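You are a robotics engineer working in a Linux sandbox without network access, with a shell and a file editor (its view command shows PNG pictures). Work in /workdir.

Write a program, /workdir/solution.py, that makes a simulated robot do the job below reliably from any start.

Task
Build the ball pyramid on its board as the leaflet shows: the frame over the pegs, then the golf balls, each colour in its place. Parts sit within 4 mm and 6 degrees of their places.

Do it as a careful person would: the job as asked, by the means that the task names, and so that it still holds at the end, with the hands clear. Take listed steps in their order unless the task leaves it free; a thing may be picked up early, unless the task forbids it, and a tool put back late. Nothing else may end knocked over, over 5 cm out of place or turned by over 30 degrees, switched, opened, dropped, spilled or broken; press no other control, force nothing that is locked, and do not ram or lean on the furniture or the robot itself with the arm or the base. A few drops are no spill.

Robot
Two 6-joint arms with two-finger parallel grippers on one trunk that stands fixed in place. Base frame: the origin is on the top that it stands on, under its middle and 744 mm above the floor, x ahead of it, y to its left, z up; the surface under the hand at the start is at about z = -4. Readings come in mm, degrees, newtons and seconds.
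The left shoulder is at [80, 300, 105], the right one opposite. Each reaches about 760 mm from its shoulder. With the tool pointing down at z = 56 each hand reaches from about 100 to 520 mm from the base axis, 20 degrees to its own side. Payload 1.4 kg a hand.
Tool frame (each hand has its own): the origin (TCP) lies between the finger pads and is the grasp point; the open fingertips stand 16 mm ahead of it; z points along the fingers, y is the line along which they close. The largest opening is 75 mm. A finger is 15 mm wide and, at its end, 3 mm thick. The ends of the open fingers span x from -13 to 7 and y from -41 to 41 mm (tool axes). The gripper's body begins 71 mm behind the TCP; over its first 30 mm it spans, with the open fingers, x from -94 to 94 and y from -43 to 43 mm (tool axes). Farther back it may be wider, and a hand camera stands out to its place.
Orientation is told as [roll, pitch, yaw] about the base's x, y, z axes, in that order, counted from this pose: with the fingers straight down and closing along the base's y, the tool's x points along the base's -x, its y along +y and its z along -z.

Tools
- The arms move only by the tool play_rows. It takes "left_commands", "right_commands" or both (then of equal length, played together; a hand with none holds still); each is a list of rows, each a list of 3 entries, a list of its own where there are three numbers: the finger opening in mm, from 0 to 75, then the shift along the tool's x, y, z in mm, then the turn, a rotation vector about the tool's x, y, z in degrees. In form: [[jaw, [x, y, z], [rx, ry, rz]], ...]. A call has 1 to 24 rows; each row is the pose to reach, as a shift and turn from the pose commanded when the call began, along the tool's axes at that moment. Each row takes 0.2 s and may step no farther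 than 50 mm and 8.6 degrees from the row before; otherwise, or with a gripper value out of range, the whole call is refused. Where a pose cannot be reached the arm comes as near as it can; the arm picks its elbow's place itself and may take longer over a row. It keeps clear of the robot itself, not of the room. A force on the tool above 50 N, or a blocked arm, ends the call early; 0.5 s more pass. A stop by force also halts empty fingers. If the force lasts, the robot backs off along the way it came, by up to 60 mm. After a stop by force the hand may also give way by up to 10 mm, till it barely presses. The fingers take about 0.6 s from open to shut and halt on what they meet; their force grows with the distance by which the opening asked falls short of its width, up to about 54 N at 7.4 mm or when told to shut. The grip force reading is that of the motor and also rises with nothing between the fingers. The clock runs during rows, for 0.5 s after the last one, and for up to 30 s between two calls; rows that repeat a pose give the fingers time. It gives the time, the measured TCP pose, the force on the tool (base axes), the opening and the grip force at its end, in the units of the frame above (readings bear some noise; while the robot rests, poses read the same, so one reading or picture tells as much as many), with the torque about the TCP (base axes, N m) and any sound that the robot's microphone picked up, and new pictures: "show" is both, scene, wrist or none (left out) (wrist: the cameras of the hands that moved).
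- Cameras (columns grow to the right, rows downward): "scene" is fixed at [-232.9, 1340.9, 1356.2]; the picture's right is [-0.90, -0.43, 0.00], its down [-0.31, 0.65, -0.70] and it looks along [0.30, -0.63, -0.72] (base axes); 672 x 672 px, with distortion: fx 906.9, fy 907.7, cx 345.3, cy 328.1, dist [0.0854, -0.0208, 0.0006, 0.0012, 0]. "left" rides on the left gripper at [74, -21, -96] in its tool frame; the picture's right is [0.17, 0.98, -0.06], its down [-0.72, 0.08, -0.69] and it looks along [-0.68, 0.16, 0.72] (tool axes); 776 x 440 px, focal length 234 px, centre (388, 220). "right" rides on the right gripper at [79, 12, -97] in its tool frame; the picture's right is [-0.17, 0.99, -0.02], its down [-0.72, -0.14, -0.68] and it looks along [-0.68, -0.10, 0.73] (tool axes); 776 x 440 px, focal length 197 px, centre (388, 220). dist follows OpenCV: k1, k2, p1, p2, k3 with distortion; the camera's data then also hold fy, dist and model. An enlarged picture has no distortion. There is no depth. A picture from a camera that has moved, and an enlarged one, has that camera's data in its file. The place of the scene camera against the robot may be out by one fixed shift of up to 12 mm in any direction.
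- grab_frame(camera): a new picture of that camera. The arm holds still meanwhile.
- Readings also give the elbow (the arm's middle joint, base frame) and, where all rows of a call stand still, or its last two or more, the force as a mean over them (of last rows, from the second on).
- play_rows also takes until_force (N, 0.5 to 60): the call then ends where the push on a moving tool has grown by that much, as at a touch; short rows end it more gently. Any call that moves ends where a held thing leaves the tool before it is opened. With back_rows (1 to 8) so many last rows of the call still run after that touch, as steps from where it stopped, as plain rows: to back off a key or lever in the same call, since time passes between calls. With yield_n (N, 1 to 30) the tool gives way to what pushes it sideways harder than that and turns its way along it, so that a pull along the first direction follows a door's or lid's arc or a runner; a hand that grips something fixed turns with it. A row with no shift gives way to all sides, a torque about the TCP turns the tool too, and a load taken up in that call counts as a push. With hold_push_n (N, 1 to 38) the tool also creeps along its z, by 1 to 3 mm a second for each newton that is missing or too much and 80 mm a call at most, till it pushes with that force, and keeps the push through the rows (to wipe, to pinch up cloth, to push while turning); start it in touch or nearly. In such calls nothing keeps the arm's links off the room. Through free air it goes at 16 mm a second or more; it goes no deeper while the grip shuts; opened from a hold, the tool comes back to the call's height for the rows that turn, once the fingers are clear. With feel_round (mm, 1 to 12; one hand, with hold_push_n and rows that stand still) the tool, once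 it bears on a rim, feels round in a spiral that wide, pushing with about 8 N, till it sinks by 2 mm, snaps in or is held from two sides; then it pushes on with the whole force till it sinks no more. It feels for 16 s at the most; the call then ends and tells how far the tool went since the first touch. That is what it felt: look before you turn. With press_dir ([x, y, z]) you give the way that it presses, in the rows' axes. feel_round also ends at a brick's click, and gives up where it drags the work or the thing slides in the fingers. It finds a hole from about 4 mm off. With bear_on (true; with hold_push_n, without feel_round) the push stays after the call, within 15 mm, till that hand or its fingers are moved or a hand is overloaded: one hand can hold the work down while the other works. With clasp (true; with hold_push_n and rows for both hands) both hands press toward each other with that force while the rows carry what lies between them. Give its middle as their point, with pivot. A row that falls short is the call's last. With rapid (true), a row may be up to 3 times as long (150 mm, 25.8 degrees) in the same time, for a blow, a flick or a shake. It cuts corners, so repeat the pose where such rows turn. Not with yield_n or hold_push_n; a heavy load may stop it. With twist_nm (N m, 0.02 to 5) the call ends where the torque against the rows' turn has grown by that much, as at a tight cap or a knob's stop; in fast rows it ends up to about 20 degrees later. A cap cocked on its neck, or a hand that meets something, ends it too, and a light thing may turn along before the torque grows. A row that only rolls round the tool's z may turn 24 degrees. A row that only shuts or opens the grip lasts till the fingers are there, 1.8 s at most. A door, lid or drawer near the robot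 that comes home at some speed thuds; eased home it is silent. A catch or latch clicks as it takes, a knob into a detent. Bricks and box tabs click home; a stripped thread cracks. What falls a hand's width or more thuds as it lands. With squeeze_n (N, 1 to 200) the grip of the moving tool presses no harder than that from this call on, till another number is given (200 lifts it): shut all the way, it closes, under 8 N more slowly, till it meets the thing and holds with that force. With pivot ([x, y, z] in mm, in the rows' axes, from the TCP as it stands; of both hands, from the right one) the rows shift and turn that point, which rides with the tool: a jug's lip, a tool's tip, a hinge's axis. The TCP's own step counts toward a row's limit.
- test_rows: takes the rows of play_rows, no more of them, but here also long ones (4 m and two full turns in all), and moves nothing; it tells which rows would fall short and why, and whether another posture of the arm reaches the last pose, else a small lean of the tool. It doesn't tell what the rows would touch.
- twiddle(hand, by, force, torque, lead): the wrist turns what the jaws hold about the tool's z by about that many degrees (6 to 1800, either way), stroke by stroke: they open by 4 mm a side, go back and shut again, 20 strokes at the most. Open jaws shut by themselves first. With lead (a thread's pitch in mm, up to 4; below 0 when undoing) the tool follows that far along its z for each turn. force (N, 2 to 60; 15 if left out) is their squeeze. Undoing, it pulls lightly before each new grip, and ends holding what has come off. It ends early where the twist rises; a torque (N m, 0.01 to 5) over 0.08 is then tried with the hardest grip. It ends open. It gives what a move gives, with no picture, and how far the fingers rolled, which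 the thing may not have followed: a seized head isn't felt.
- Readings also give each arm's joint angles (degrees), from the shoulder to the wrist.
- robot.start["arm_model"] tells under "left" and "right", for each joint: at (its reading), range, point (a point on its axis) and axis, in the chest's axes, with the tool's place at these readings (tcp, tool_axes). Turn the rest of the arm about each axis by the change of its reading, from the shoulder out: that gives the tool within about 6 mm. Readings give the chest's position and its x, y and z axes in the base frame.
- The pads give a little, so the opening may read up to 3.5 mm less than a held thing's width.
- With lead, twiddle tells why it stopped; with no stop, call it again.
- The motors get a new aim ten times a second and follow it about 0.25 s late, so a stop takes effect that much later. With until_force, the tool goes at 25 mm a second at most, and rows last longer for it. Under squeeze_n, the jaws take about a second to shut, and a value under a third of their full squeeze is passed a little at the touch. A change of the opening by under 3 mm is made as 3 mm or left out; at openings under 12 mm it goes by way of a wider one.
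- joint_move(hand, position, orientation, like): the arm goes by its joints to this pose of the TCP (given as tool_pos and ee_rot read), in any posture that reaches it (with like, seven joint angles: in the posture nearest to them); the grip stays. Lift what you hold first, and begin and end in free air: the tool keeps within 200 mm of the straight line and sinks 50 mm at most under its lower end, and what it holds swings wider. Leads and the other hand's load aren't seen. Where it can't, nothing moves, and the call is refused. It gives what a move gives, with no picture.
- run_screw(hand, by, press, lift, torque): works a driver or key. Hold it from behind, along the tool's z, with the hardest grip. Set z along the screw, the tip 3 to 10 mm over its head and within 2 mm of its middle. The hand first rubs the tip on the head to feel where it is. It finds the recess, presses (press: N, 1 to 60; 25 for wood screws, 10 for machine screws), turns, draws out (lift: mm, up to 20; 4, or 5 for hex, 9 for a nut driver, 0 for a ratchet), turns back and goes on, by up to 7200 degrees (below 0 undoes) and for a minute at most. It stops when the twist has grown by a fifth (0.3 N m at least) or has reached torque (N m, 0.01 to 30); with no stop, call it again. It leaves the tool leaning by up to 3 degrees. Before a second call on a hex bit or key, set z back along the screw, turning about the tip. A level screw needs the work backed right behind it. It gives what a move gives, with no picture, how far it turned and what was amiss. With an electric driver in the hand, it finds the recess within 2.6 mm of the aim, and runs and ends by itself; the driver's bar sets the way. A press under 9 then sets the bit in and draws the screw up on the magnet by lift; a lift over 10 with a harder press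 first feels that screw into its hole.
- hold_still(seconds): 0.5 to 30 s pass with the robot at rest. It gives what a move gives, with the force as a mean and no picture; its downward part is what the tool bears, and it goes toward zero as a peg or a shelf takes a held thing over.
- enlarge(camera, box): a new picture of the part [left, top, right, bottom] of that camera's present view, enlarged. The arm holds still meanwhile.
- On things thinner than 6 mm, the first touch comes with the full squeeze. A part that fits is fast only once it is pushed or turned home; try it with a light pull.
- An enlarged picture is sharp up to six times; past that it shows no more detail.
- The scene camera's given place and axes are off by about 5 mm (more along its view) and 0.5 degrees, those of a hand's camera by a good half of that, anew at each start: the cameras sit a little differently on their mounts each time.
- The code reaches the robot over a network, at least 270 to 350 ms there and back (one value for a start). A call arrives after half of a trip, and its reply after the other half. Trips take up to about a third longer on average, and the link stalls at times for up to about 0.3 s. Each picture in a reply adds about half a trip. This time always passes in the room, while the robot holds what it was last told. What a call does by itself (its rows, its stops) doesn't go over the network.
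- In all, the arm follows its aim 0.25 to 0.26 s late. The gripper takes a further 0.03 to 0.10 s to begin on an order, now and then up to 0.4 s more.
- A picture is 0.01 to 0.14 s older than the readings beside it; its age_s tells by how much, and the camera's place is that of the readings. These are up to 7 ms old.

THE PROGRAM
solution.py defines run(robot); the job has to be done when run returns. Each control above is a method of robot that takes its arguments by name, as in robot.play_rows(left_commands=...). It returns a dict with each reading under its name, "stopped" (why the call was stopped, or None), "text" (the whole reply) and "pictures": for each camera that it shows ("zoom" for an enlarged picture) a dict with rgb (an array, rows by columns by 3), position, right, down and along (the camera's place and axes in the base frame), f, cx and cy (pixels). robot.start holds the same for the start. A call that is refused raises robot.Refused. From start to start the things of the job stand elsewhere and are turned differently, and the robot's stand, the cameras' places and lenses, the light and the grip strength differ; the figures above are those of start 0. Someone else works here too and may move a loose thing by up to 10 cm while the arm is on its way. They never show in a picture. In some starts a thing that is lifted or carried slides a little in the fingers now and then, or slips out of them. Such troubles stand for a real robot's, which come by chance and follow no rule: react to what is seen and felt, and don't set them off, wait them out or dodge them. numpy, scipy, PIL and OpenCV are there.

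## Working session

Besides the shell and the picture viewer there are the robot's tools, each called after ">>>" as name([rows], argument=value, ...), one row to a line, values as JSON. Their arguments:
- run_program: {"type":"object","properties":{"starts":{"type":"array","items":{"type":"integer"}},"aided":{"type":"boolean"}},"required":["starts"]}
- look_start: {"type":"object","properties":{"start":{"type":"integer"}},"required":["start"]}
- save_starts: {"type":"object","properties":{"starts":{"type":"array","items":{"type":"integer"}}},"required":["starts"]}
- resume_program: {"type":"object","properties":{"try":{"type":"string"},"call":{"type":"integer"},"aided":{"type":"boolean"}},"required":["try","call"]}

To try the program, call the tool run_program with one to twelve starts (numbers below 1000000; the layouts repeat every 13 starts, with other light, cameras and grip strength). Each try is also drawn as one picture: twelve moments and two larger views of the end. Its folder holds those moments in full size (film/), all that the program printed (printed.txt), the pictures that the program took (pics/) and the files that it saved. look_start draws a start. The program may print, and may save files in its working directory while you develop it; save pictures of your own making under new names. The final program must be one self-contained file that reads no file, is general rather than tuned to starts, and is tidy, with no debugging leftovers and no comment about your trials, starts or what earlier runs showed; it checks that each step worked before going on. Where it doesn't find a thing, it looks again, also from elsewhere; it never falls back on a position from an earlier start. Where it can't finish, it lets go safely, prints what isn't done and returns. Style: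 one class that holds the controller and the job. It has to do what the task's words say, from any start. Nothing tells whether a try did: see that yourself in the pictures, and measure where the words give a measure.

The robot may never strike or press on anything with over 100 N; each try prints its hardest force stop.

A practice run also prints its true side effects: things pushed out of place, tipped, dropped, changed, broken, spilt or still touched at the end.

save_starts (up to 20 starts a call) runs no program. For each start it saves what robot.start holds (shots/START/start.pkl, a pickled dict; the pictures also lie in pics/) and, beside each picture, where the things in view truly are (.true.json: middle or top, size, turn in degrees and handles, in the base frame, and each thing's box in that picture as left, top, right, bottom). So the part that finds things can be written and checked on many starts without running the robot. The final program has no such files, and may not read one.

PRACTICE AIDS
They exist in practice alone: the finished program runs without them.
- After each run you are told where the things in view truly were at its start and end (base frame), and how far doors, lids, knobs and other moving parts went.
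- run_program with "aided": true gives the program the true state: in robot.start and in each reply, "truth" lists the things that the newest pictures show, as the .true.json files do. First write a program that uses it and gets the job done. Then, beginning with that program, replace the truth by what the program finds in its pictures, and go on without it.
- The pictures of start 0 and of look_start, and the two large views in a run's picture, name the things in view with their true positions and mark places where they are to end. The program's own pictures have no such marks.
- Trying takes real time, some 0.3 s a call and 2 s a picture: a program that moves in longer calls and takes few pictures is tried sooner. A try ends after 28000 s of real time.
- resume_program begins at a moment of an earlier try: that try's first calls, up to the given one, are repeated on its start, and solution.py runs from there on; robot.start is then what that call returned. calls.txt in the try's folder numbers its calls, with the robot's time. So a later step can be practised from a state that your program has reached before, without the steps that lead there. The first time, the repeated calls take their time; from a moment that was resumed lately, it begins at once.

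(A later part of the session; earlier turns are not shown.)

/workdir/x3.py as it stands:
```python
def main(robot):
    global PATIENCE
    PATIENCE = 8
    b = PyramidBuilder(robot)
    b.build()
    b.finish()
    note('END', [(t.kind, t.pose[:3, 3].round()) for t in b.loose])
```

```bash
cd /workdir && ls && cat build.sh && wc -l src/*.py
```

```text
an.py
build.sh
cal0.py
dev.py
e1.py
e12.py
e13.py
e2.py
e3.py
ed.py
ev.sh
fit0.py
kin.py
lint.py
mon.py
n.sh
pics
py
runs
shots
solution.py
src
start0
t_board.py
t_cal.py
t_cal2.py
t_cam.py
t_col.py
t_det.py
t_end.py
t_fing.py
t_fp.py
t_hang.py
t_hue.py
t_leaf.py
t_leaf13.py
t_lib.py
t_mv.py
t_pics.py
t_plan.py
t_rail.py
t_reach.py
t_rep27.py
t_rep27b.py
t_scene.py
t_seat.py
t_seq.py
t_stray.py
t_trace.py
t_true.py
t_txt.py
t_wb.py
t_x.py
tab.py
v
x1.py
x2.py
x3.py
x4.py
x5.py
x6.py
x7.py
#!/bin/sh
# build.sh [extra files appended, e.g. dev.py x3.py]; with none: the final program, #DEV lines stripped
if [ $# -gt 0 ]; then cat src/*.py "$@" > solution.py; else cat src/*.py | grep -v '#DEV$' > solution.py; fi
  429 src/10_head.py
  212 src/20_pictures.py
   94 src/30_moving.py
  377 src/40_seeing.py
  199 src/50_planning.py
  394 src/60_job.py
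 1705 total
```

```bash
cd /workdir && diff -r v/src_018 src
```

```text
diff -r v/src_018/10_head.py src/10_head.py
72c72
< TABLE_TINT = np.array([0.77, 1.0, 0.81])
---
> TABLE_TINT, BURNT_OUT = np.array([0.77, 1.0, 0.81]), 243
diff -r v/src_018/20_pictures.py src/20_pictures.py
20c20
<     """The least angle by which a rail moves in a view as it rises by half its height.
---
>     """The least angle by which an end of a rail moves in a view as it rises by half its height.
22c22
<     It counts for less where a part of the rail is out of the picture.
---
>     It counts for less where an end is at the rim of the picture, or out of it.
24,25c24,25
<     points = core(rail)[0]
<     sights = points[[0, -1]] - view.pose[:3, 3]
---
>     ends = core(rail)[0][[0, -1]]
>     sights = ends - view.pose[:3, 3]
27c27
<     shown = sample(view.open, project(view, points)).mean()
---
>     shown = sample(view.open, project(view, ends[:, None] + RAIL_WIDE * circle(12))).mean(1).min()
67c67,69
<     view.hsv = cv2.cvtColor(rgb * np.float32(gain), cv2.COLOR_RGB2HSV)
---
>     balanced = rgb * np.float32(gain)
>     balanced = np.where(rgb > BURNT_OUT, balanced.max(axis=2, keepdims=True), balanced)
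>     view.hsv = cv2.cvtColor(balanced, cv2.COLOR_RGB2HSV)
diff -r v/src_018/30_moving.py src/30_moving.py
11c11,13
<             arm.lens = make_view(make_shot(robot.start["pictures"][hand], arm), arm.faults)
---
>             shot = make_shot(robot.start["pictures"][hand], arm)
>             shot.width = NARROW
>             arm.lens = make_view(shot, arm.faults)
diff -r v/src_018/60_job.py src/60_job.py
53c53,54
<             step.done = step.done if sits is None else sits
---
>             step.judged = sits is not None
>             step.done = sits if step.judged else step.done
57a59,66
>     def side_postures(self, arm, steps):
>         """For each step's rail the lookouts that show its height best, until it has been judged."""
>         lookouts = self.lookouts(arm, self.board.pose)
>         for step in steps:
>             step.judged = False
>             lookouts.sort(key=functools.partial(parallax, self.seated(step)), reverse=True)
>             yield from (lookout.q for lookout in lookouts[:4] if not step.judged)
> 
59c68
<         """Look the board over from two places.  False if it wasn't seen where it stood."""
---
>         """Look the board over from several places.  False if it wasn't seen where it stood."""
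67,69c76
<             lookouts = self.lookouts(arm, self.board.pose)
<             postures = [max(lookouts, key=functools.partial(parallax, self.seated(step))).q
<                         for step in steps[:2] if lookouts]
---
>             postures = self.side_postures(arm, steps[:2])
192c199,200
<         The laps clear each other where the rails lie outwards, so a finger strokes it that way.
---
>         The laps clear each other where all rails lie outwards, so a finger strokes it that way;
>         if it has caught on a lap, right into the corners.
194,196c202,203
<         def press(offsets):
<             tools = [seat @ shift(along, outwards * out, -2) @ to_tool for along, out in offsets]
<             self.move(arm, [self.posture(arm, tool) for tool in tools], pace=0.08)
---
>         def height():
>             return (self.carried(arm)[0].pose - seat)[2, 3]
201,202c208,209
<         note('  engaged', round((self.carried(arm)[0].pose - seat)[2, 3], 1))  #DEV
<         if not self.holds(arm) or (self.carried(arm)[0].pose - seat)[2, 3] > 9.7 * self.scale:
---
>         note('  engaged', round(height(), 1))  #DEV
>         if not self.holds(arm) or height() > 9.7 * self.scale:
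204c211,212
<         press([(0, 3.5)])
---
>         pressed, pushed = seat @ shift(0, 3.5 * outwards, -2), seat @ shift(0, 8 * outwards, -1)
>         self.move(arm, [self.posture(arm, pressed @ to_tool)], pace=0.08)
205a214,215
>         caught = arm.held.kind == "light" and height() > 3
>         strokes = [self.stroke(arm, pushed, side, caught) for side in (1, -1)]
207c217,220
<         press([(0, 6), (5, 6), (-5, 6), (0, 0)])
---
>         for tool in [pushed @ to_tool] + strokes:
>             self.glide(arm, tool, np.inf)
>             note('  stroke', (inv(seat) @ tool @ inv(to_tool))[:3, 3], (inv(seat) @ self.tool(arm))[:3, 3] - to_tool[:3, 3])  #DEV
>         self.glide(arm, seat @ to_tool, 2.5)
208a222,234
> 
>     def stroke(self, arm, rail, side, long):
>         """The tool's pose a little along the held rail, or in the corner if the way is clear."""
>         to_tool, jaw = inv(arm.held.pose), self.scale * RAIL_WIDE + 6
>         fingers = apply(to_tool, gripper_points(round(jaw)))
>         ahead = (side * fingers[fingers[:, 2] < RAIL_HIGH / 2 + 2, 0]).max()
>         corner = self.scale * (PEG_X - RAIL_WIDE / 2) - ahead
>         tools = [rail @ shift(side * along, 0, 0) @ to_tool
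>                  for along in np.linspace(8, corner + 5, 12)]
>         solids = solids_of(self.loose + [self.leaflet]) + self.robot_solids(arm)
>         postures = (self.posture(arm, tool) for tool in tools)
>         rooms = (min(joint_room(q), self.clearance(arm, q, jaw, solids)) for q in postures)
>         return tools[-1] if long and min(rooms) > 1 else tools[0]
```

```bash
cd /workdir && cat src/60_job.py
```

```text
    # ------------------------------------------------------------ checking

    def locate_board(self, view):
        """Correct the board's pose from a view that shows a part of it, or where it has gone."""
        def refit(rough):
            level = untwist(twist(rough.pose) * [0, 0, 1, 1, 1, 0])
            level[2, 3] = self.table + self.scale * BOARD_HIGH
            spread = (0.05, 0.05, 2, 5, 5, 0.5)
            fit = self.fit(view, self.pyramid_at(level), self.loose, spread, 7, 3)
            note('  board', twist(inv(self.board.pose) @ fit.pose), 'sup %.2f' % fit.support, fit.shown)  #DEV
            return fit if fit.support > 0.6 and fit.shown > 60 else None

        fit = refit(self.board)
        found = not fit and self.search_board(view)
        fit = refit(found) if found else fit
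        self.board = fit or self.board
        return fit is not None

    def ball_sits(self, view, step):
        """Whether a step's ball is in its place, or None if the view can't tell."""
        ball = self.seated(step)
        fit = self.confirm(view, ball)
        if fit:
            return norm((fit.pose - ball.pose)[:3, 3] * [1, 1, 0.5]) < 6
        shades = self.shades(view, ball, step.kind, self.beside(ball))
        return False if len(shades) > 15 and shades.mean() < 0.2 else None

    def rail_sits(self, view, step):
        """Whether a step's rail is right down on its pegs, or None if the view can't tell.

        A rail that hangs on the pegs is listed as loose.
        """
        rail, fits = self.seated(step), []
        for first, second in corners((0, 8, 15), (0, 8, 15)):
            slope = np.degrees((first - second) / 2 / RAIL_HOLE[step.kind])
            guess = moved(rail, rail.pose @ shift(0, 0, (first + second) / 2) @ turn(0, slope, 0))
            fits.append(self.fit(view, [guess], self.beside(rail),
                                 (0.05, 0.3, 0.1, 0.5, 0.2, 0.3), 2.5))
        if parallax(rail, view) < 0.45:
            return False if fits[0].shown > 90 and fits[0].overall < 0.4 else None
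        fit = max(fits, key=lambda fit: fit.overall)
        note('  rail', step.kind, 'par %.2f' % parallax(rail, view), fits[0].shown, np.array([f.overall for f in fits]), truth_off(rail))  #DEV
        sits = fits[0].overall > max(0.65, fit.overall - 0.04)
        if not sits and fit.overall > 0.75:
            self.enter(fit)
        return sits

    def judge(self, view, steps):
        """Check these steps in a view.  What sits is no longer loose, and no rail is spare."""
        for step in steps:
            sits = (self.ball_sits if step.kind in BALL_COLOURS else self.rail_sits)(view, step)
            note('  JUDGED', step.kind, sits, truth_off(self.seated(step))) if sits is not None and sits != step.done else None  #DEV
            step.judged = sits is not None
            step.done = sits if step.judged else step.done
        kinds = BALL_COLOURS + tuple(step.kind for step in self.steps if not step.done)
        self.loose = [thing for thing in self.loose if thing.kind in kinds
                      and all(overlap(thing, part) < 0.4 for part in self.pyramid())]

    def side_postures(self, arm, steps):
        """For each step's rail the lookouts that show its height best, until it has been judged."""
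        lookouts = self.lookouts(arm, self.board.pose)
        for step in steps:
            step.judged = False
            lookouts.sort(key=functools.partial(parallax, self.seated(step)), reverse=True)
            yield from (lookout.q for lookout in lookouts[:4] if not step.judged)

    def inspect(self):
        """Look the board over from several places.  False if it wasn't seen where it stood."""
        arm, seen = self.nearest_arm(self.board), False
        last = self.pyramid()[-1].kind
        if last in BALL_COLOURS:
            steps = [step for step in self.steps if step.kind in BALL_COLOURS]
            postures = self.viewpoints(arm, self.board.pose, 2)
        else:
            steps = [step for step in self.steps if step.kind in RAIL_HOLE][2 * (last == "light"):]
            postures = self.side_postures(arm, steps[:2])
        for view in self.tour(arm, postures):
            if self.locate_board(view):
                seen = True
                self.judge(view, steps)
                self.observe(view)
        return seen

    def search(self):
        """Look the whole table over again."""
        note('SEARCH')  #DEV
        shots = self.survey()
        if any(map(self.locate_board, self.views(shots))):
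            self.inspect()
        for view in self.views(shots):
            self.observe(view)
        for view in self.views(shots):
            self.seek_strays(view)
        note(' found', ''.join(sorted(t.kind[0] for t in self.loose)))  #DEV

    def look_round(self, arm, kind):
        """Look from where a hand is, then from round that place while a part is missing."""
        def views():
            yield self.look(arm)
            place = shift(*self.tool(arm)[:2, 3], self.table)
            yield from self.tour(arm, self.viewpoints(arm, place, 3))

        for view in views():
            self.observe(view)
            self.seek_strays(view)
            note(' round', [(t.pose[:3, 3].round(), rolled(t), round(t.overall, 2), truth_off(t)) for t in self.loose if t.kind == kind and t.shot is view.shot], truth_tilt(kind), dict(self.missing()))  #DEV
            if kind not in self.missing():
                break

    # ------------------------------------------------------------ picking and placing

    def holds(self, arm):
        """Whether the fingers are still kept apart by the thing that they took."""
        if arm.held and not -6 < arm.width - extent(arm.held, 1) < 3:
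            note('  LOST', arm.width, self.tool(arm)[:3, 3])  #DEV
            arm.held = None
        return arm.held is not None

    def shun(self, way):
        """Note that a way has failed."""
        self.mishaps.append(way.tool)
        return False

    def withdraw(self, arm):
        return self.move(arm, self.approach(arm, self.tool(arm))[1:], pace=0.5)

    def pick(self, arm, thing, grip):
        """Look at a thing from close by, grip it and lift it."""
        way = None
        for looks in range(4):
            way = self.way(arm, thing, grip, way)
            if not way:
                return False
            if looks and abs(way.hover - arm.aim).max() < 9:
                break
            if looks == 3 or not self.travel(arm, way.hover, way.jaw):
                return self.shun(way)
            view = self.look(arm)
            was = thing.pose  #DEV
            self.observe(view)
            note('  hover', thing.kind, 'seen', thing.shot is view.shot, thing.pose[:3, 3], rolled(thing), 'moved', (thing.pose - was)[:3, 3], 'sup %.2f' % thing.support, thing.shown, 'truth', truth_off(thing))  #DEV
            if thing.shot is not view.shot:
                self.loose = without(self.loose, thing)
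                return self.shun(way)
        arm.jaw = way.jaw
        if self.glide(arm, shift(0, 0, RISE) @ way.tool, 3) < 12:
            fit = self.fit(self.look(arm), [thing], without(self.scene(), thing),
                           (0.05, 0.05, 0.3, 2, 2, 1), 8, 4)
            note('  rise', (fit.pose - thing.pose)[:3, 3], 'sup %.2f %.2f' % (fit.support, fit.overall), fit.shown)  #DEV
            tool = fit.pose @ inv(thing.pose) @ way.tool
            if fit.overall > 0.6 and self.glide(arm, tool, 3) < 6:
                self.set_jaw(arm, 0)
                arm.held = moved(thing, grip)
                note('  width', arm.width, round(extent(arm.held, 1), 1), (self.tool(arm) - tool)[:3, 3])  #DEV
                if self.holds(arm):
                    self.loose = without(self.loose, thing)
                else:
                    self.set_jaw(arm, way.jaw)
        self.withdraw(arm)
        return self.holds(arm) or self.shun(way)

    def measure_load(self, arm, view):
        """Correct the pose of the held thing, which may have slid or swung in the fingers.

        False if it is gone, or is a rail that can't be made out.
        """
        def best(changes, spread, reaches):
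            pads = self.tool(arm) @ shift(0, 0, FINGERTIP / 2)
            guesses = [moved(load, pads @ turn(0, swing, 0) @ inv(pads) @ load.pose
                             @ shift(slide, 0, 0)) for swing, slide in changes]
            return max((self.fit(view, [guess], [], spread, reach, 3)
                        for guess in guesses for reach in reaches), key=lambda fit: fit.support)

        view.load = []
        if not self.holds(arm):
            return False
        load, ball = self.carried(arm)[0], arm.held.kind in BALL_COLOURS
        spread = (0.1, 0.1, 0.1, 3, 1, 3) if ball else (0.1, 1, 0.5, 8, 1, 0.7)
        fit, least = best([(0, 0)], spread, (5, 10, 20)), 0.55
        plain = fit.support  #DEV
        if not ball and fit.support < 0.75:
            swung = best(corners(range(-45, 46, 5), range(-20, 21, 10)), spread, (10,))
            if swung.support > fit.support + 0.12:
                fit, least = swung, 0.72
        note('  load', twist(inv(arm.held.pose) @ inv(self.tool(arm)) @ fit.pose), '%.2f %.2f' % (plain, fit.support), fit.shown, truth_off(fit))  #DEV
        if fit.support > least:
            arm.held.pose = inv(self.tool(arm)) @ fit.pose
        view.load = self.carried(arm)
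        return ball or fit.support > least

    def take_aim(self, arm):
        """Measure the held part and the board in one picture."""
        view = self.look(arm)
        return self.measure_load(arm, view) and self.locate_board(view)

    def seat_rail(self, arm, seat):
        """Lower a rail over its pegs and let it go.  False if it missed them.

        The laps clear each other where all rails lie outwards, so a finger strokes it that way;
        if it has caught on a lap, right into the corners.
        """
        def height():
            return (self.carried(arm)[0].pose - seat)[2, 3]

        to_tool = inv(arm.held.pose)
        outwards = np.sign(seat[:3, 1] @ (seat - self.board.pose)[:3, 3])
        self.glide(arm, seat @ shift(0, 0, 5) @ to_tool, 3)
        note('  engaged', round(height(), 1))  #DEV
        if not self.holds(arm) or height() > 9.7 * self.scale:
            return False
        pressed, pushed = seat @ shift(0, 3.5 * outwards, -2), seat @ shift(0, 8 * outwards, -1)
        self.move(arm, [self.posture(arm, pressed @ to_tool)], pace=0.08)
        note('  seat', twist(inv(seat) @ self.carried(arm)[0].pose), 'F', LOG.last[arm.hand + '_force'])  #DEV
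        caught = arm.held.kind == "light" and height() > 3
        strokes = [self.stroke(arm, pushed, side, caught) for side in (1, -1)]
        self.release(arm, self.scale * RAIL_WIDE + 6)
        for tool in [pushed @ to_tool] + strokes:
            self.glide(arm, tool, np.inf)
            note('  stroke', (inv(seat) @ tool @ inv(to_tool))[:3, 3], (inv(seat) @ self.tool(arm))[:3, 3] - to_tool[:3, 3])  #DEV
        self.glide(arm, seat @ to_tool, 2.5)
        return True

    def stroke(self, arm, rail, side, long):
        """The tool's pose a little along the held rail, or in the corner if the way is clear."""
        to_tool, jaw = inv(arm.held.pose), self.scale * RAIL_WIDE + 6
        fingers = apply(to_tool, gripper_points(round(jaw)))
        ahead = (side * fingers[fingers[:, 2] < RAIL_HIGH / 2 + 2, 0]).max()
        corner = self.scale * (PEG_X - RAIL_WIDE / 2) - ahead
        tools = [rail @ shift(side * along, 0, 0) @ to_tool
                 for along in np.linspace(8, corner + 5, 12)]
        solids = solids_of(self.loose + [self.leaflet]) + self.robot_solids(arm)
        postures = (self.posture(arm, tool) for tool in tools)
        rooms = (min(joint_room(q), self.clearance(arm, q, jaw, solids)) for q in postures)
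        return tools[-1] if long and min(rooms) > 1 else tools[0]

    def release(self, arm, jaw):
        self.set_jaw(arm, jaw)
        arm.held = None

    def seat_ball(self, arm, seat, jaw):
        """Lower a ball into its place and let it go.  False if it didn't get there."""
        there = self.glide(arm, seat @ inv(arm.held.pose), 2.5) < 9 and self.holds(arm)
        if there:
            self.release(arm, jaw)
        return there

    def set_down(self, arm, step, way):
        """Line the held part up over its place, lower it and let it go.  False if that failed."""
        on_board = inv(self.board.pose) @ way.tool @ arm.held.pose
        above = shift(0, 0, RISE - (RAIL_HIGH / 2 if step.kind == "light" else 0))
        for allowed in (2, 2, 2.5, 3, 3, 4):
            tool = above @ self.board.pose @ on_board @ inv(arm.held.pose)
            if self.glide(arm, tool, 1.3) > 15 or not self.take_aim(arm):
                break
            seat = self.board.pose @ on_board
            off = misplacement(self.carried(arm)[0], seat)
            note('  off', *off)  #DEV
            if max(*norm(off[:, :2], axis=1), np.ptp(off[:, 2]) / 3) < allowed:
                if (self.seat_ball(arm, seat, way.jaw) if step.kind in BALL_COLOURS
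                        else self.seat_rail(arm, shift(0, 0, -way.drop) @ seat)):
                    return True
                if not self.holds(arm):
                    break
        return False

    def place(self, arm, step):
        """Set the held part into its place on the board, and see whether it sits."""
        way = None
        for looks in range(4):
            way = self.way(arm, self.seated(step), arm.held.pose, way)
            if not way:
                return False
            if looks and abs(way.hover - arm.aim).max() < 9:
                break
            if looks == 3 or not (self.travel(arm, way.hover) and self.take_aim(arm)):
                return self.shun(way)
        note('  way %.1f' % way.cost, way.hover, 'drop %.0f' % (way.tool @ arm.held.pose - self.seated(step).pose)[2, 3])  #DEV
        step.done = self.set_down(arm, step, way)
        self.withdraw(arm)
        view = self.look(arm)
        if step.done and self.locate_board(view):
            self.judge(view, [step])
            self.observe(view)
        note('  placed', step.done, 'truth', truth_off(self.seated(step)))  #DEV
        return step.done or self.shun(way)

    def lay_down(self, arm, spot):
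        """Lay the held thing on the table if the spot is in reach and proves to be free."""
        way = self.holds(arm) and self.way(arm, spot, arm.held.pose)
        if not way or not self.travel(arm, way.hover):
            return
        view = self.look(arm)
        if self.measure_load(arm, view):
            way = self.way(arm, spot, arm.held.pose, way) or way
        self.observe(view)
        note('  lay', spot.pose[:3, 3], round(gap(spot, self.scene())), way.hover, way.drop)  #DEV
        if gap(spot, self.scene()) < 15 or not (self.holds(arm) and self.travel(arm, way.hover)):
            return
        if all(self.glide(arm, shift(0, 0, up) @ way.tool, 3) < np.inf
               for up in (RISE, -way.drop - 2)):
            self.release(arm, way.jaw)
            self.glide(arm, self.tool(arm) @ shift(0, 0, -15), np.inf)
        self.withdraw(arm)

    def let_go(self, arm):
        """Lay down what a hand holds, somewhere ahead of it."""
        if self.holds(arm):
            ahead = self.tool(arm, MID_REACH + SWING * arm.q)[:2, 3]
            for spot in self.free_spots(moved(arm.held, TOOL_DOWN @ arm.held.pose), ahead, 20):
                self.lay_down(arm, spot)

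    # ------------------------------------------------------------ the job

    def open_steps(self):
        """The steps that come next: those of one kind, but the middle ball on its own."""
        undone = [step for step in self.steps if not step.done]
        if undone and not undone[0].seat[:2, 3].any():
            return undone[:1]
        return [step for step in undone if step.kind == undone[0].kind]

    def next_move(self):
        """A plan to seat a part; else to turn one over, bring it within reach or clear its way."""
        def precedence(part):
            remoteness = norm((part.pose - self.board.pose)[:2, 3])
            on_top = part.kind in RAIL_HOLE and self.raised(part)
            return on_top * part.pose[2, 3], remoteness < 120, remoteness

        def aside(thing):
            spots = self.free_spots(thing, HANDOVER, 10 if rolled(thing) else 5)
            return self.plan(thing, spots, np.inf)

        seats = [self.seated(step) for step in self.open_steps()]
        parts = sorted((thing for thing in self.loose if thing.kind == seats[0].kind),
                       key=precedence, reverse=True)
        blockers = [thing for thing in self.loose if gap(thing, seats + parts) < 8]
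        awkward = [part for part in parts if self.stretch(self.nearest_arm(self.board), part) > 520]
        for limit, movable in ((EASY, awkward), (np.inf, blockers + parts)):
            for part in parts:
                free = [seat for seat in seats if gap(seat, without(self.loose, part)) > -2]
                plan = aside(part) if rolled(part) else self.plan(part, free, limit)
                if plan:
                    return plan
            for plan in filter(None, map(aside, movable)):
                return plan
        return None

    def advance(self):
        """Make one move and check it.  False if the table has to be searched."""
        plan = self.next_move()
        note('STEP', plan and (plan.thing.kind, plan.arm.hand, plan.thing.pose[:3, 3], rolled(plan.thing), plan.goal.pose[:3, 3], round(float(plan.cost), 1)))  #DEV
        if not plan:
            return False
        arm, kind = plan.arm, plan.thing.kind
        step = self.pick(arm, plan.thing, plan.grip) and getattr(plan.goal, "step", None)
        note(' PICK FAILED') if step is False else None  #DEV
        if step and self.place(arm, step):
            stage_done = all(other.done for other in self.steps if other.kind == kind)
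            return self.inspect() if stage_done and kind in ("dark", "light", "pink") else True
        note(' PLACE FAILED') if step else None  #DEV
        if not step:
            self.lay_down(arm, plan.goal)
        self.let_go(arm)
        self.look_round(arm, kind)
        return not step or self.inspect()

    def build(self):
        """Work until the pyramid stands, or until it no longer grows."""
        if not any(self.learn_scene() for _ in SURVEY_OFFSETS):
            return
        most, setbacks = 0, 0
        while setbacks < PATIENCE and self.open_steps():
            if not self.advance():
                self.search()
            if any(map(self.holds, self.arms.values())):
                break
            count = sum(step.done for step in self.steps)
            most, setbacks = (count, 0) if count > most else (most, setbacks + 1)

    def finish(self):
        """Put down what is held, draw the hands back and say what is left to do."""
        for arm in self.arms.values():
            self.let_go(arm)
            self.park(arm)
        left = [step.kind + (" rail" if step.kind in RAIL_HOLE else " ball")
                for step in self.steps if not step.done]
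        print("Not in place: " + ", ".join(left) if left else "The pyramid is built.")


def run(robot):
    builder = PyramidBuilder(robot)
    try:
        builder.build()
    finally:
        builder.finish()
```

```bash
cd /workdir && cat src/30_moving.py src/50_planning.py; cat dev.py x3.py x7.py x6.py
```

```text
class PyramidBuilder:
    """Controls both arms and builds the pyramid."""

    def __init__(self, robot):
        self.robot = robot
        self.arms = {hand: Record(hand=hand, q=MID_REACH, faults=FAULT_MEAN, held=None)
                     for hand in SIDE}
        self.take_readings(robot.start)
        for hand, arm in self.arms.items():
            arm.aim, arm.jaw = arm.q, arm.width
            shot = make_shot(robot.start["pictures"][hand], arm)
            shot.width = NARROW
            arm.lens = make_view(shot, arm.faults)
        self.scale, self.table = 1.0, TABLE_GUESS
        self.board = self.leaflet = None
        self.loose, self.sightings, self.mishaps = [], [], []
        self.random, self.offsets = np.random.default_rng(0), itertools.cycle(SURVEY_OFFSETS)
        self.bare, self.top = np.zeros((2, *GRID.shape[:2]), np.uint8)
        self.steps = [Record(kind=kind, seat=seat, done=False) for kind, seat in leaflet_steps()]

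    # ------------------------------------------------------------ moving

    def take_readings(self, reply):
        for hand, arm in self.arms.items():
            tool = shift(*reply[f"{hand}_tool_pos"])
            tool[:3, :3] = Rotation.from_euler("xyz", reply[f"{hand}_ee_rot"], True).as_matrix()
            motors = inverse(hand, tool @ TOOL_DOWN)
            arm.q = np.clip(arm.q, motors - BACKLASH, motors + BACKLASH)
            arm.width = reply[f"{hand}_width"]

    def tool(self, arm, q=None):
        """Where the tool truly is, now or at these joint readings."""
        return true_tool(arm.hand, arm.faults, arm.q if q is None else q)

    def posture(self, arm, tool):
        """The joint readings at which the tool truly has this pose."""
        q = inverse(arm.hand, inv(foot_error(arm.hand, arm.faults)) @ tool)
        return q - joint_error(arm.faults, q - joint_error(arm.faults, q))

    def send(self, arm, postures, **options):
        """Play these postures as the rows of one call."""
        origin = inv(forward(arm.hand, arm.aim))
        steps = [twist(origin @ forward(arm.hand, q)).tolist() for q in postures]
        rows = [[float(np.clip(arm.jaw, 0, 75)), step[3:], step[:3]] for step in steps]
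        try:
            reply = self.robot.play_rows(**{f"{arm.hand}_commands": rows}, **options)
        except self.robot.Refused:
            note('  REFUSED', traceback.format_exc()[-200:])  #DEV
            return Record(arrived=False, pictures={})
        self.take_readings(reply)
        arrived = not reply["stopped"] and "out of reach" not in reply["text"]
        arm.aim = postures[-1] if arrived else arm.q
        note('  STOPPED', reply["stopped"], reply["text"][:300]) if not arrived else None  #DEV
        return Record(arrived=arrived, pictures=reply["pictures"])

    def move(self, arm, postures, pace=1.0):
        """Go through these postures, easing in and out.  False if the arm fell short."""
        knots = np.vstack([arm.aim, np.clip(postures, JOINT_LOW - 1, JOINT_HIGH + 1)])
        fine = np.vstack([np.linspace(a, b, 2 + int(abs(b - a).max()))
                          for a, b in zip(knots, knots[1:])])
        poses = [forward(arm.hand, q) for q in fine]
        steps = np.array([twist(inv(a) @ b) for a, b in zip(poses, poses[1:])]).reshape(-1, 2, 3)
        rows = np.r_[0, np.cumsum((norm(steps, axis=2) / [7.5, 42]).max(1) / pace + 1e-6)]
        calls = int(np.ceil(rows[-1] / 22))
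        count = int(np.ceil(rows[-1] / calls)) + 2
        speeds = np.minimum(3, np.minimum(1 + np.arange(count), count - np.arange(count)))
        for call in range(calls):
            at = (call + np.cumsum(speeds) / speeds.sum()) * rows[-1] / calls
            stretch = np.transpose([np.interp(at, rows, joint) for joint in fine.T])
            if not self.send(arm, stretch).arrived:
                return False
        return True

    def glide(self, arm, tool, within):
        """Go slowly and straight to a tool pose, making up for the lag that friction leaves.

        Returns how far from it the TCP ends.  It doesn't press on where it is held up.
        """
        for kept in (0.3, 0.3, 0.8):
            line = [self.posture(arm, between(self.tool(arm), tool, n / 4)) for n in (1, 2, 3, 4)]
            lag = kept * np.clip(arm.aim - arm.q, -1.5, 1.5)
            lag += FRICTION * np.tanh((line[-1] - arm.q) / 0.3)
            if not self.move(arm, line + lag, pace=0.3):
                return np.inf
            off, askew = (self.tool(arm) - tool)[:3, 3], twist(self.tool(arm) @ inv(tool))[2]
            note('   glide', off, round(askew, 2), 'F', LOG.last[arm.hand + '_force'])  #DEV
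            if norm([*off[:2], off[2] / 2, 2 * askew]) < within or off[2] > 6:
                break
        return norm(off)

    def set_jaw(self, arm, jaw):
        arm.jaw = jaw
        self.send(arm, [arm.aim] * 3)

    # ------------------------------------------------------------ planning

    def bearing(self, arm, point):
        x, y = point[:2] - SHOULDER[:2] * [1, SIDE[arm.hand]]
        return np.degrees(np.arctan2(y, x))

    def stretch(self, arm, thing):
        return norm(thing.pose[:2, 3] - SHOULDER[:2] * [1, SIDE[arm.hand]])

    def nearest_arm(self, thing):
        return min(self.arms.values(), key=lambda arm: self.stretch(arm, thing))

    def obstacles(self, arm, but=None):
        """What an arm has to keep clear of while the other one is parked."""
        other = self.partner(arm).hand
        return (solids_of(without(self.scene(), but)) + mast_solids()
                + arm_solids(other, MIRROR[other] * PARKED))

    def clearance(self, arm, q, jaw, solids):
        """The least room round a hand and its forearm, less a margin that grows from the tips.

        An arm that is nearly stretched out has no room either.
        """
        frames = arm_frames(arm.hand, q + joint_error(arm.faults, q))
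        shoulder, elbow, wrist, palm, tool = foot_error(arm.hand, arm.faults) @ frames
        camera = apply(arm.lens.mount, corners((-14, 14), (-14, 14), (-32, -4)))
        local = np.vstack([gripper_points(round(jaw)), camera, camera * [0.5, 1, 1] - [0, 0, 15]])
        hand, margin = apply(tool, local), 0.05 * (FINGERTIP - local[:, 2])
        links = np.vstack([np.linspace(elbow[:3, 3], wrist[:3, 3], 5),
                           apply(palm, [(0, 0, 0), (-60, 0, 0)])])
        gaps = distance(np.vstack([hand, links]), solids) - np.r_[margin, np.full(len(links), 50)]
        own = distance(apply(forward(arm.hand, q), local),
                       guard_solids() + arm_solids(arm.hand, q)[1:3]) - margin
        floor = np.r_[3 * (hand[:, 2] - self.table - margin), links[:, 2] - self.table - 50]
        bend = 5 * (FULL_STRETCH - norm((wrist - shoulder)[:3, 3]))
        return min(gaps.min(), own.min(), floor.min(), bend)

    def route(self, arm, goal):
        """Postures that lead to the goal, drawn up and in as far as it takes to pass clear."""
        def room(q):
            gaps = [distance(points, solids).min() - radius
                    for points, radius in map(core, self.carried(arm, q))]
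            return min(gaps + [self.clearance(arm, q, max(arm.jaw, arm.width), solids)])

        def drawn_in(q, part):
            return q + part * (PARKED - q) * [0, 1, 1, 1, 1, 0]

        solids, ends = self.obstacles(arm), (arm.aim, goal)
        known = [(self.tool(arm, q)[:3, 3], room(q)) for q in ends]
        routes = []
        for parts in sorted(itertools.product((0, 0.25, 0.55, 1), repeat=2), key=sum):
            knots = [ends[0], *map(drawn_in, ends, parts), goal]
            spare = np.inf
            for a, b in zip(knots, knots[1:]):
                count = 2 + int(abs((b - a) / [5, 5, 5, 10, 10, 15]).max())
                for q in np.linspace(a, b, count)[1:]:
                    here = self.tool(arm, q)[:3, 3]
                    need = min(30, *(had - 4 + 0.15 * norm(here - end) for end, had in known))
                    spare = min(spare, room(q) - need)
            routes.append((spare, knots[1:]))
            if spare >= 0:
                break
        spare, knots = max(routes, key=lambda route: route[0])
        return knots if spare > -20 else None

    def transfer(self, arm, goal):
        if norm(goal - arm.aim) < 0.01:
            return True
        knots = self.route(arm, goal)
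        note('  NO ROUTE', arm.aim, goal) if not knots else None  #DEV
        return bool(knots) and self.move(arm, knots)

    def park(self, arm):
        return self.transfer(arm, MIRROR[arm.hand] * PARKED)

    def travel(self, arm, goal, jaw=None):
        """Park the other arm, then take this one to a posture, and its empty fingers to jaw."""
        arm.jaw = arm.jaw if arm.held or jaw is None else jaw
        return self.park(self.partner(arm)) and self.transfer(arm, goal)

    def turnings(self, arm, thing):
        """The poses that look like a thing's own, with how awkward each is for the arm."""
        if thing.kind in RAIL_HOLE:
            poses = enumerate([thing.pose, squared(thing)])
            return [(awkward, pose @ turn(0, 0, yaw))
                    for awkward, pose in poses for yaw in (0, 180)]
        facing = shift(*thing.pose[:3, 3]) @ turn(0, 0, self.bearing(arm, thing.pose[:3, 3]))
        angles = corners((-35, -20, -8, 4, 15, 25, 35, 45, 53, 60), (-22, 0, 22),
                         np.arange(-112.5, 113, 7.5))
        if self.stretch(arm, thing) > FAR:
            angles = np.vstack([angles, corners(range(46, 63, 2), (-9, 0, 9), range(-48, 49, 4))])
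        return [(abs(lean - 15) / 15 + abs(aside) / 20 + abs(roll) / 90,
                 facing @ turn(0, -lean, 0) @ turn(aside, 0, 0) @ turn(0, 0, roll))
                for lean, aside, roll in angles]

    def grips(self, thing):
        """The poses in the tool's frame in which a thing may be held, with their drawbacks.

        A ball that is hard to reach is held by the very tips.  An upright rail is held deep and
        with one end under the camera; an overturned one by the upper half of its middle, so that
        it can be tipped.
        """
        if thing.kind in BALL_COLOURS:
            return [(0, shift(0, 0, 6) @ TOOL_DOWN), (8, shift(2, 0, 10) @ TOOL_DOWN)]
        roll, grips = rolled(thing), []
        tips, handiest = (1, 0) if roll else (3.5 - self.scale * RAIL_HIGH / 2, 28)
        for lean, along in corners((-25, -12, 0, 12, 25, 38), (-25, 0, 15, 28, 42)):
            up = tips + (gripper_points(0) @ turn(0, -lean, 0)[2, :3]).max()
            tool = shift(-along * self.scale, 0, up) @ turn(0, -lean, 0) @ TOOL_DOWN
            grips += [((abs(lean + 3) + abs(along - handiest)) / 12, inv(tool) @ turn(side, 0, 0))
                      for side in {roll, -roll % 360}]
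        return sorted(grips, key=lambda grip: grip[0])

    def approach(self, arm, tool):
        """The postures from a tool pose straight up, then back along the fingers."""
        return [self.posture(arm, shift(0, 0, up) @ tool @ shift(0, 0, -back))
                for up, back in ((0, 0), (12, 0), (RISE, 0), (RISE + 5, 20), (RISE + 10, 40))]

    def reach(self, arm, thing, grip, solids, placing, former=None):
        """The best way for an arm to take or leave a thing in its pose with this grip, or None.

        It keeps close to a former way, and shuns those that have failed.
        """
        width = extent(moved(thing, grip), 1)
        drops = (0, 2, 4, 7) if placing else (0,)
        jaws = ((0, width + 12), (0.5, width + 6)) if placing else ((0, width + 16), (3, width + 8))
        turnings = [(awkward, pose @ inv(grip)) for awkward, pose in self.turnings(arm, thing)]
        if former:
            turnings = [(apart(former.tool, tool)[0] / 4, tool) for _, tool in turnings]
        options = [(awkward + narrow + drop / 2, shift(0, 0, drop) @ tool, drop, jaw)
                   for awkward, tool in turnings for drop in drops for narrow, jaw in jaws]
        nearby = [part for part in solids if distance(thing.pose[:3, 3], [part]) < 90]
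        best = Record(cost=np.inf)
        for cost, tool, drop, jaw in sorted(options, key=lambda option: option[0]):
            if cost >= best.cost:
                break
            if joint_room(self.posture(arm, tool)) < 1:
                continue
            hand = apply(tool, gripper_points(round(jaw)))
            cost += 4 * (not on_grid(self.bare, hand[hand[:, 2] < self.table + TRAY_HIGH]).all())
            cost += sum(5 * np.exp(-norm(apart(failed, tool) / 30) ** 2) for failed in self.mishaps)
            room = distance(hand, nearby).min()
            if room < 0 or cost + ROOM - room >= best.cost:
                continue
            postures = self.approach(arm, tool)
            slack = min(map(joint_room, postures))
            points, radius = core(moved(thing, self.tool(arm, postures[3]) @ grip))
            room = min(ROOM, slack, distance(points, nearby).min() - radius)
            for q in postures:
                if room > 0 and cost + ROOM - room < best.cost:
                    room = min(room, self.clearance(arm, q, jaw, solids))
            if room > 0 and cost + ROOM - room < best.cost:
                best = Record(cost=cost + ROOM - room, tool=tool, drop=drop, jaw=jaw,
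                              hover=postures[-1])
        return best if best.cost < np.inf else None

    def way(self, arm, thing, grip, former=None):
        """A way to take a thing or to leave the held one; failing that, one that may graze."""
        solids, placing = self.obstacles(arm, thing), arm.held is not None
        return (self.reach(arm, thing, grip, solids, placing, former)
                or self.reach(arm, thing, grip, thinned(solids, 2), placing, former))

    def plan(self, thing, goals, limit):
        """The best arm and grip to carry a thing to one of the goals, or None within the limit."""
        best = Record(cost=limit)
        for arm in self.arms.values():
            solids = self.obstacles(arm, thing)
            within = [goal for goal in goals
                      if max(self.stretch(arm, thing), self.stretch(arm, goal)) < OUT_OF_REACH]
            for cost, grip in self.grips(thing):
                taking = within and cost < best.cost and self.reach(arm, thing, grip, solids, False)
                for goal in within if taking else ():
                    leaving = self.reach(arm, goal, grip, solids, True)
                    if leaving and cost + taking.cost + leaving.cost < best.cost:
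                        best = Record(cost=cost + taking.cost + leaving.cost, arm=arm, grip=grip,
                                      thing=thing, goal=goal)
        return best if best.cost < limit else None

    def free_spots(self, thing, near, count):
        """A thing as it would be let go at bare places of the table, those near a point first."""
        inland = cv2.erode(self.top, np.ones((25, 25)), borderValue=0)
        room = CELL * cv2.distanceTransform(self.bare & inland, cv2.DIST_L2, 3)
        middles = grid_at(self.table + extent(thing, 2) / 2)[::8, ::8].reshape(-1, 3)
        solids, spots = solids_of(without(self.scene(), thing)), []
        for middle in sorted(middles, key=lambda middle: norm(middle[:2] - near)):
            for yaw in (0, 30, -30, 60, -60, 90) if thing.kind in RAIL_HOLE else (0,):
                spot = moved(thing, shift(*middle) @ turn(0, 0, yaw))
                points, radius = core(spot)
                if (on_grid(room, points).min() > radius + 20
                        and distance(points, solids + solids_of(spots)).min() > radius + 25):
                    spots.append(spot)
            if len(spots) >= count:
                break
        spots = [moved(spot, spot.pose @ turn(roll, 0, 0))
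                 for spot in spots for roll in TIPPING[abs(rolled(thing))]]
        for spot in spots:
            spot.pose[2, 3] = self.table + extent(spot, 2) / 2
        return spots



import pickle, time, traceback
np.set_printoptions(precision=2, suppress=True, linewidth=200)
class Logger:
    def __init__(s, robot):
        s.r = robot; s.start = robot.start; s.Refused = robot.Refused; s.log = [('start', {}, s.strip(robot.start))]; s.last = robot.start
    def strip(s, r):
        r = dict(r); r['pictures'] = {k: {a: b for a, b in p.items() if a != 'rgb'} for k, p in (r.get('pictures') or {}).items()}; return r
    def __getattr__(s, name):
        def call(**kw):
            r = getattr(s.r, name)(**kw); s.log.append((name, kw, s.strip(r))); s.last = r; return r
        return call
LOG = None
def note(*a):
    with open('notes.txt', 'a') as f: print('[%d %.0fs]' % (len(LOG.log) - 1, LOG.last.get('time', 0)), *a, file=f)
def run(robot):
    global LOG
    LOG = Logger(robot)
    try:
        main(LOG)
    except Exception:
        print(traceback.format_exc()[-900:]); note(traceback.format_exc())
    finally:
        pickle.dump(LOG.log, open('log.pkl', 'wb'))
def truth_off(t):
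    T = [np.array(x['centre']) - t.pose[:3, 3] for x in LOG.last.get('truth') or [] if t.kind in x['name']]
    return min(T, key=norm).round(1) if T else None
_learn = PyramidBuilder.learn_scene
def _learn_and_save(b):
    ok = _learn(b)
    if ok: pickle.dump((b.scale, b.table, b.board.pose, {h: a.faults for h, a in b.arms.items()}), open('cal.pkl', 'wb'))
    return ok
PyramidBuilder.learn_scene = _learn_and_save
def truth_tilt(kind):
    return [(x['centre'], x['tilt']) for x in LOG.last.get('truth') or [] if kind in x['name'] and 'rail' in x['name']]
def resumed(robot):
    """A builder for a resumed try, whose start holds no pictures."""
    robot.start = dict(robot.start, pictures={h: robot.grab_frame(camera=h)['pictures'][h] for h in SIDE})
    return PyramidBuilder(robot)
def main(robot):
    global PATIENCE
    PATIENCE = 8
    b = PyramidBuilder(robot)
    b.build()
    b.finish()
    note('END', [(t.kind, t.pose[:3, 3].round()) for t in b.loose])
def main(robot):
    """From a hanging rail: many lookouts for the check, then the recovery."""
    b = resumed(robot)
    for s in b.steps[:4]: s.done = True
    b.scale, b.table, P, F = CAL
    for h in F: b.arms[h].faults = np.array(F[h])
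    b.board = b.thing('board', np.array(P))
    shots = b.survey(); print('leaflet', b.find_leaflet(shots))
    for v in b.views(shots): b.map_table(v)
    for v in b.views(shots): b.observe(v)
    arm = b.arms['left']
    print('inspect', b.inspect(), [s.done for s in b.steps[:4]], [(t.kind, t.pose[:3, 3]) for t in b.loose if t.kind in RAIL_HOLE])
    for n in range(3):
        if all(s.done for s in b.steps[:4]): break
        print('advance', b.advance(), [s.done for s in b.steps[:4]])
    b.finish()
def main(robot):
    b = resumed(robot)
    b.scale, b.table, P, F = CAL
    for h in F: b.arms[h].faults = np.array(F[h])
    arm = b.arms['left']; T = b.tool(arm); R = np.array(P)[:3, :3]; arm.jaw = 0
    def rails(): return [(t['centre'], t.get('tilt')) for t in LOG.last.get('truth') or [] if 'light' in t['name'] or 'board' in t['name']][:2]
    def press(O):
        b.move(arm, [b.posture(arm, shift(*R @ np.subtract((*o, -2), (0, 3.5, -2))) @ T) for o in O], pace=0.08)
        robot.grab_frame(camera='left'); print(O, (inv(P) @ b.tool(arm))[:3, 3], arm.width, rails())
    print('tcp on board', (inv(P) @ T)[:3, 3], arm.width, rails())
    press([(8, 3.5), (-8, 3.5), (8, 3.5), (0, 3.5)])
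    b.release(arm, 26)
    press([(0, 8), (10, 8), (-10, 8), (0, 0)])
    b.withdraw(arm)
```

```bash
cd /workdir && cat t_scene.py && (time ./py t_scene.py 'runs/018*') 2>&1 | tail -30
```

```text
"""Replay the listing of things on logged runs."""
from t_lib import *
import os,re
from multiprocessing import Pool
def f(d):
    b,V=load_cal(d);last=int(re.search(r'\[(\d+) .*scene',open(d+'/notes.txt').read())[1])
    shots=[V.shot(n) for n in V.calls if n<=last][-22:]
    ok=b.find_leaflet(shots[:10]),b.find_leaflet(shots)
    for v in b.views(shots): b.map_table(v)
    for v in b.views(shots): b.observe(v)
    s=''.join(sorted(t.kind[0] for t in b.loose))
    print(d,ok,round(b.leaflet.support,2),s,'' if s=='ddlloooopwwwwwyyyy' else '<<<',flush=True)
D=[d for d in sorted(glob.glob(sys.argv[1])) if os.path.exists(d+'/cal.pkl') and os.path.exists(d+'/log.pkl')]
with Pool(2) as p: p.map(f,D,1)
runs/018_start79 (True, True) 1.0 ddlloooopwwwwwyyyy 
runs/018_start102 (True, True) 1.0 ddlloooopwwwwwyyyy 
runs/018_start80 (True, True) 0.99 ddllloooopwwwwwyyyy <<<
runs/018_start81 (True, True) 1.0 ddlloooopwwwwwyyyy 
runs/018_start82 (True, True) 1.0 ddlloooopwwwwwyyyy 
runs/018_start84 (True, True) 0.94 ddlloooopwwwwwyyyy 
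runs/018_start86 (True, True) 1.0 ddlloooopwwwwwyyyyy <<<
runs/018_start88 (True, True) 1.0 ddlloooopwwwwwyyyy 
runs/018_start89 (True, True) 0.94 ddlloooopwwwwwyyyy 

real	2m33.778s
user	4m35.818s
sys	0m2.102s
```

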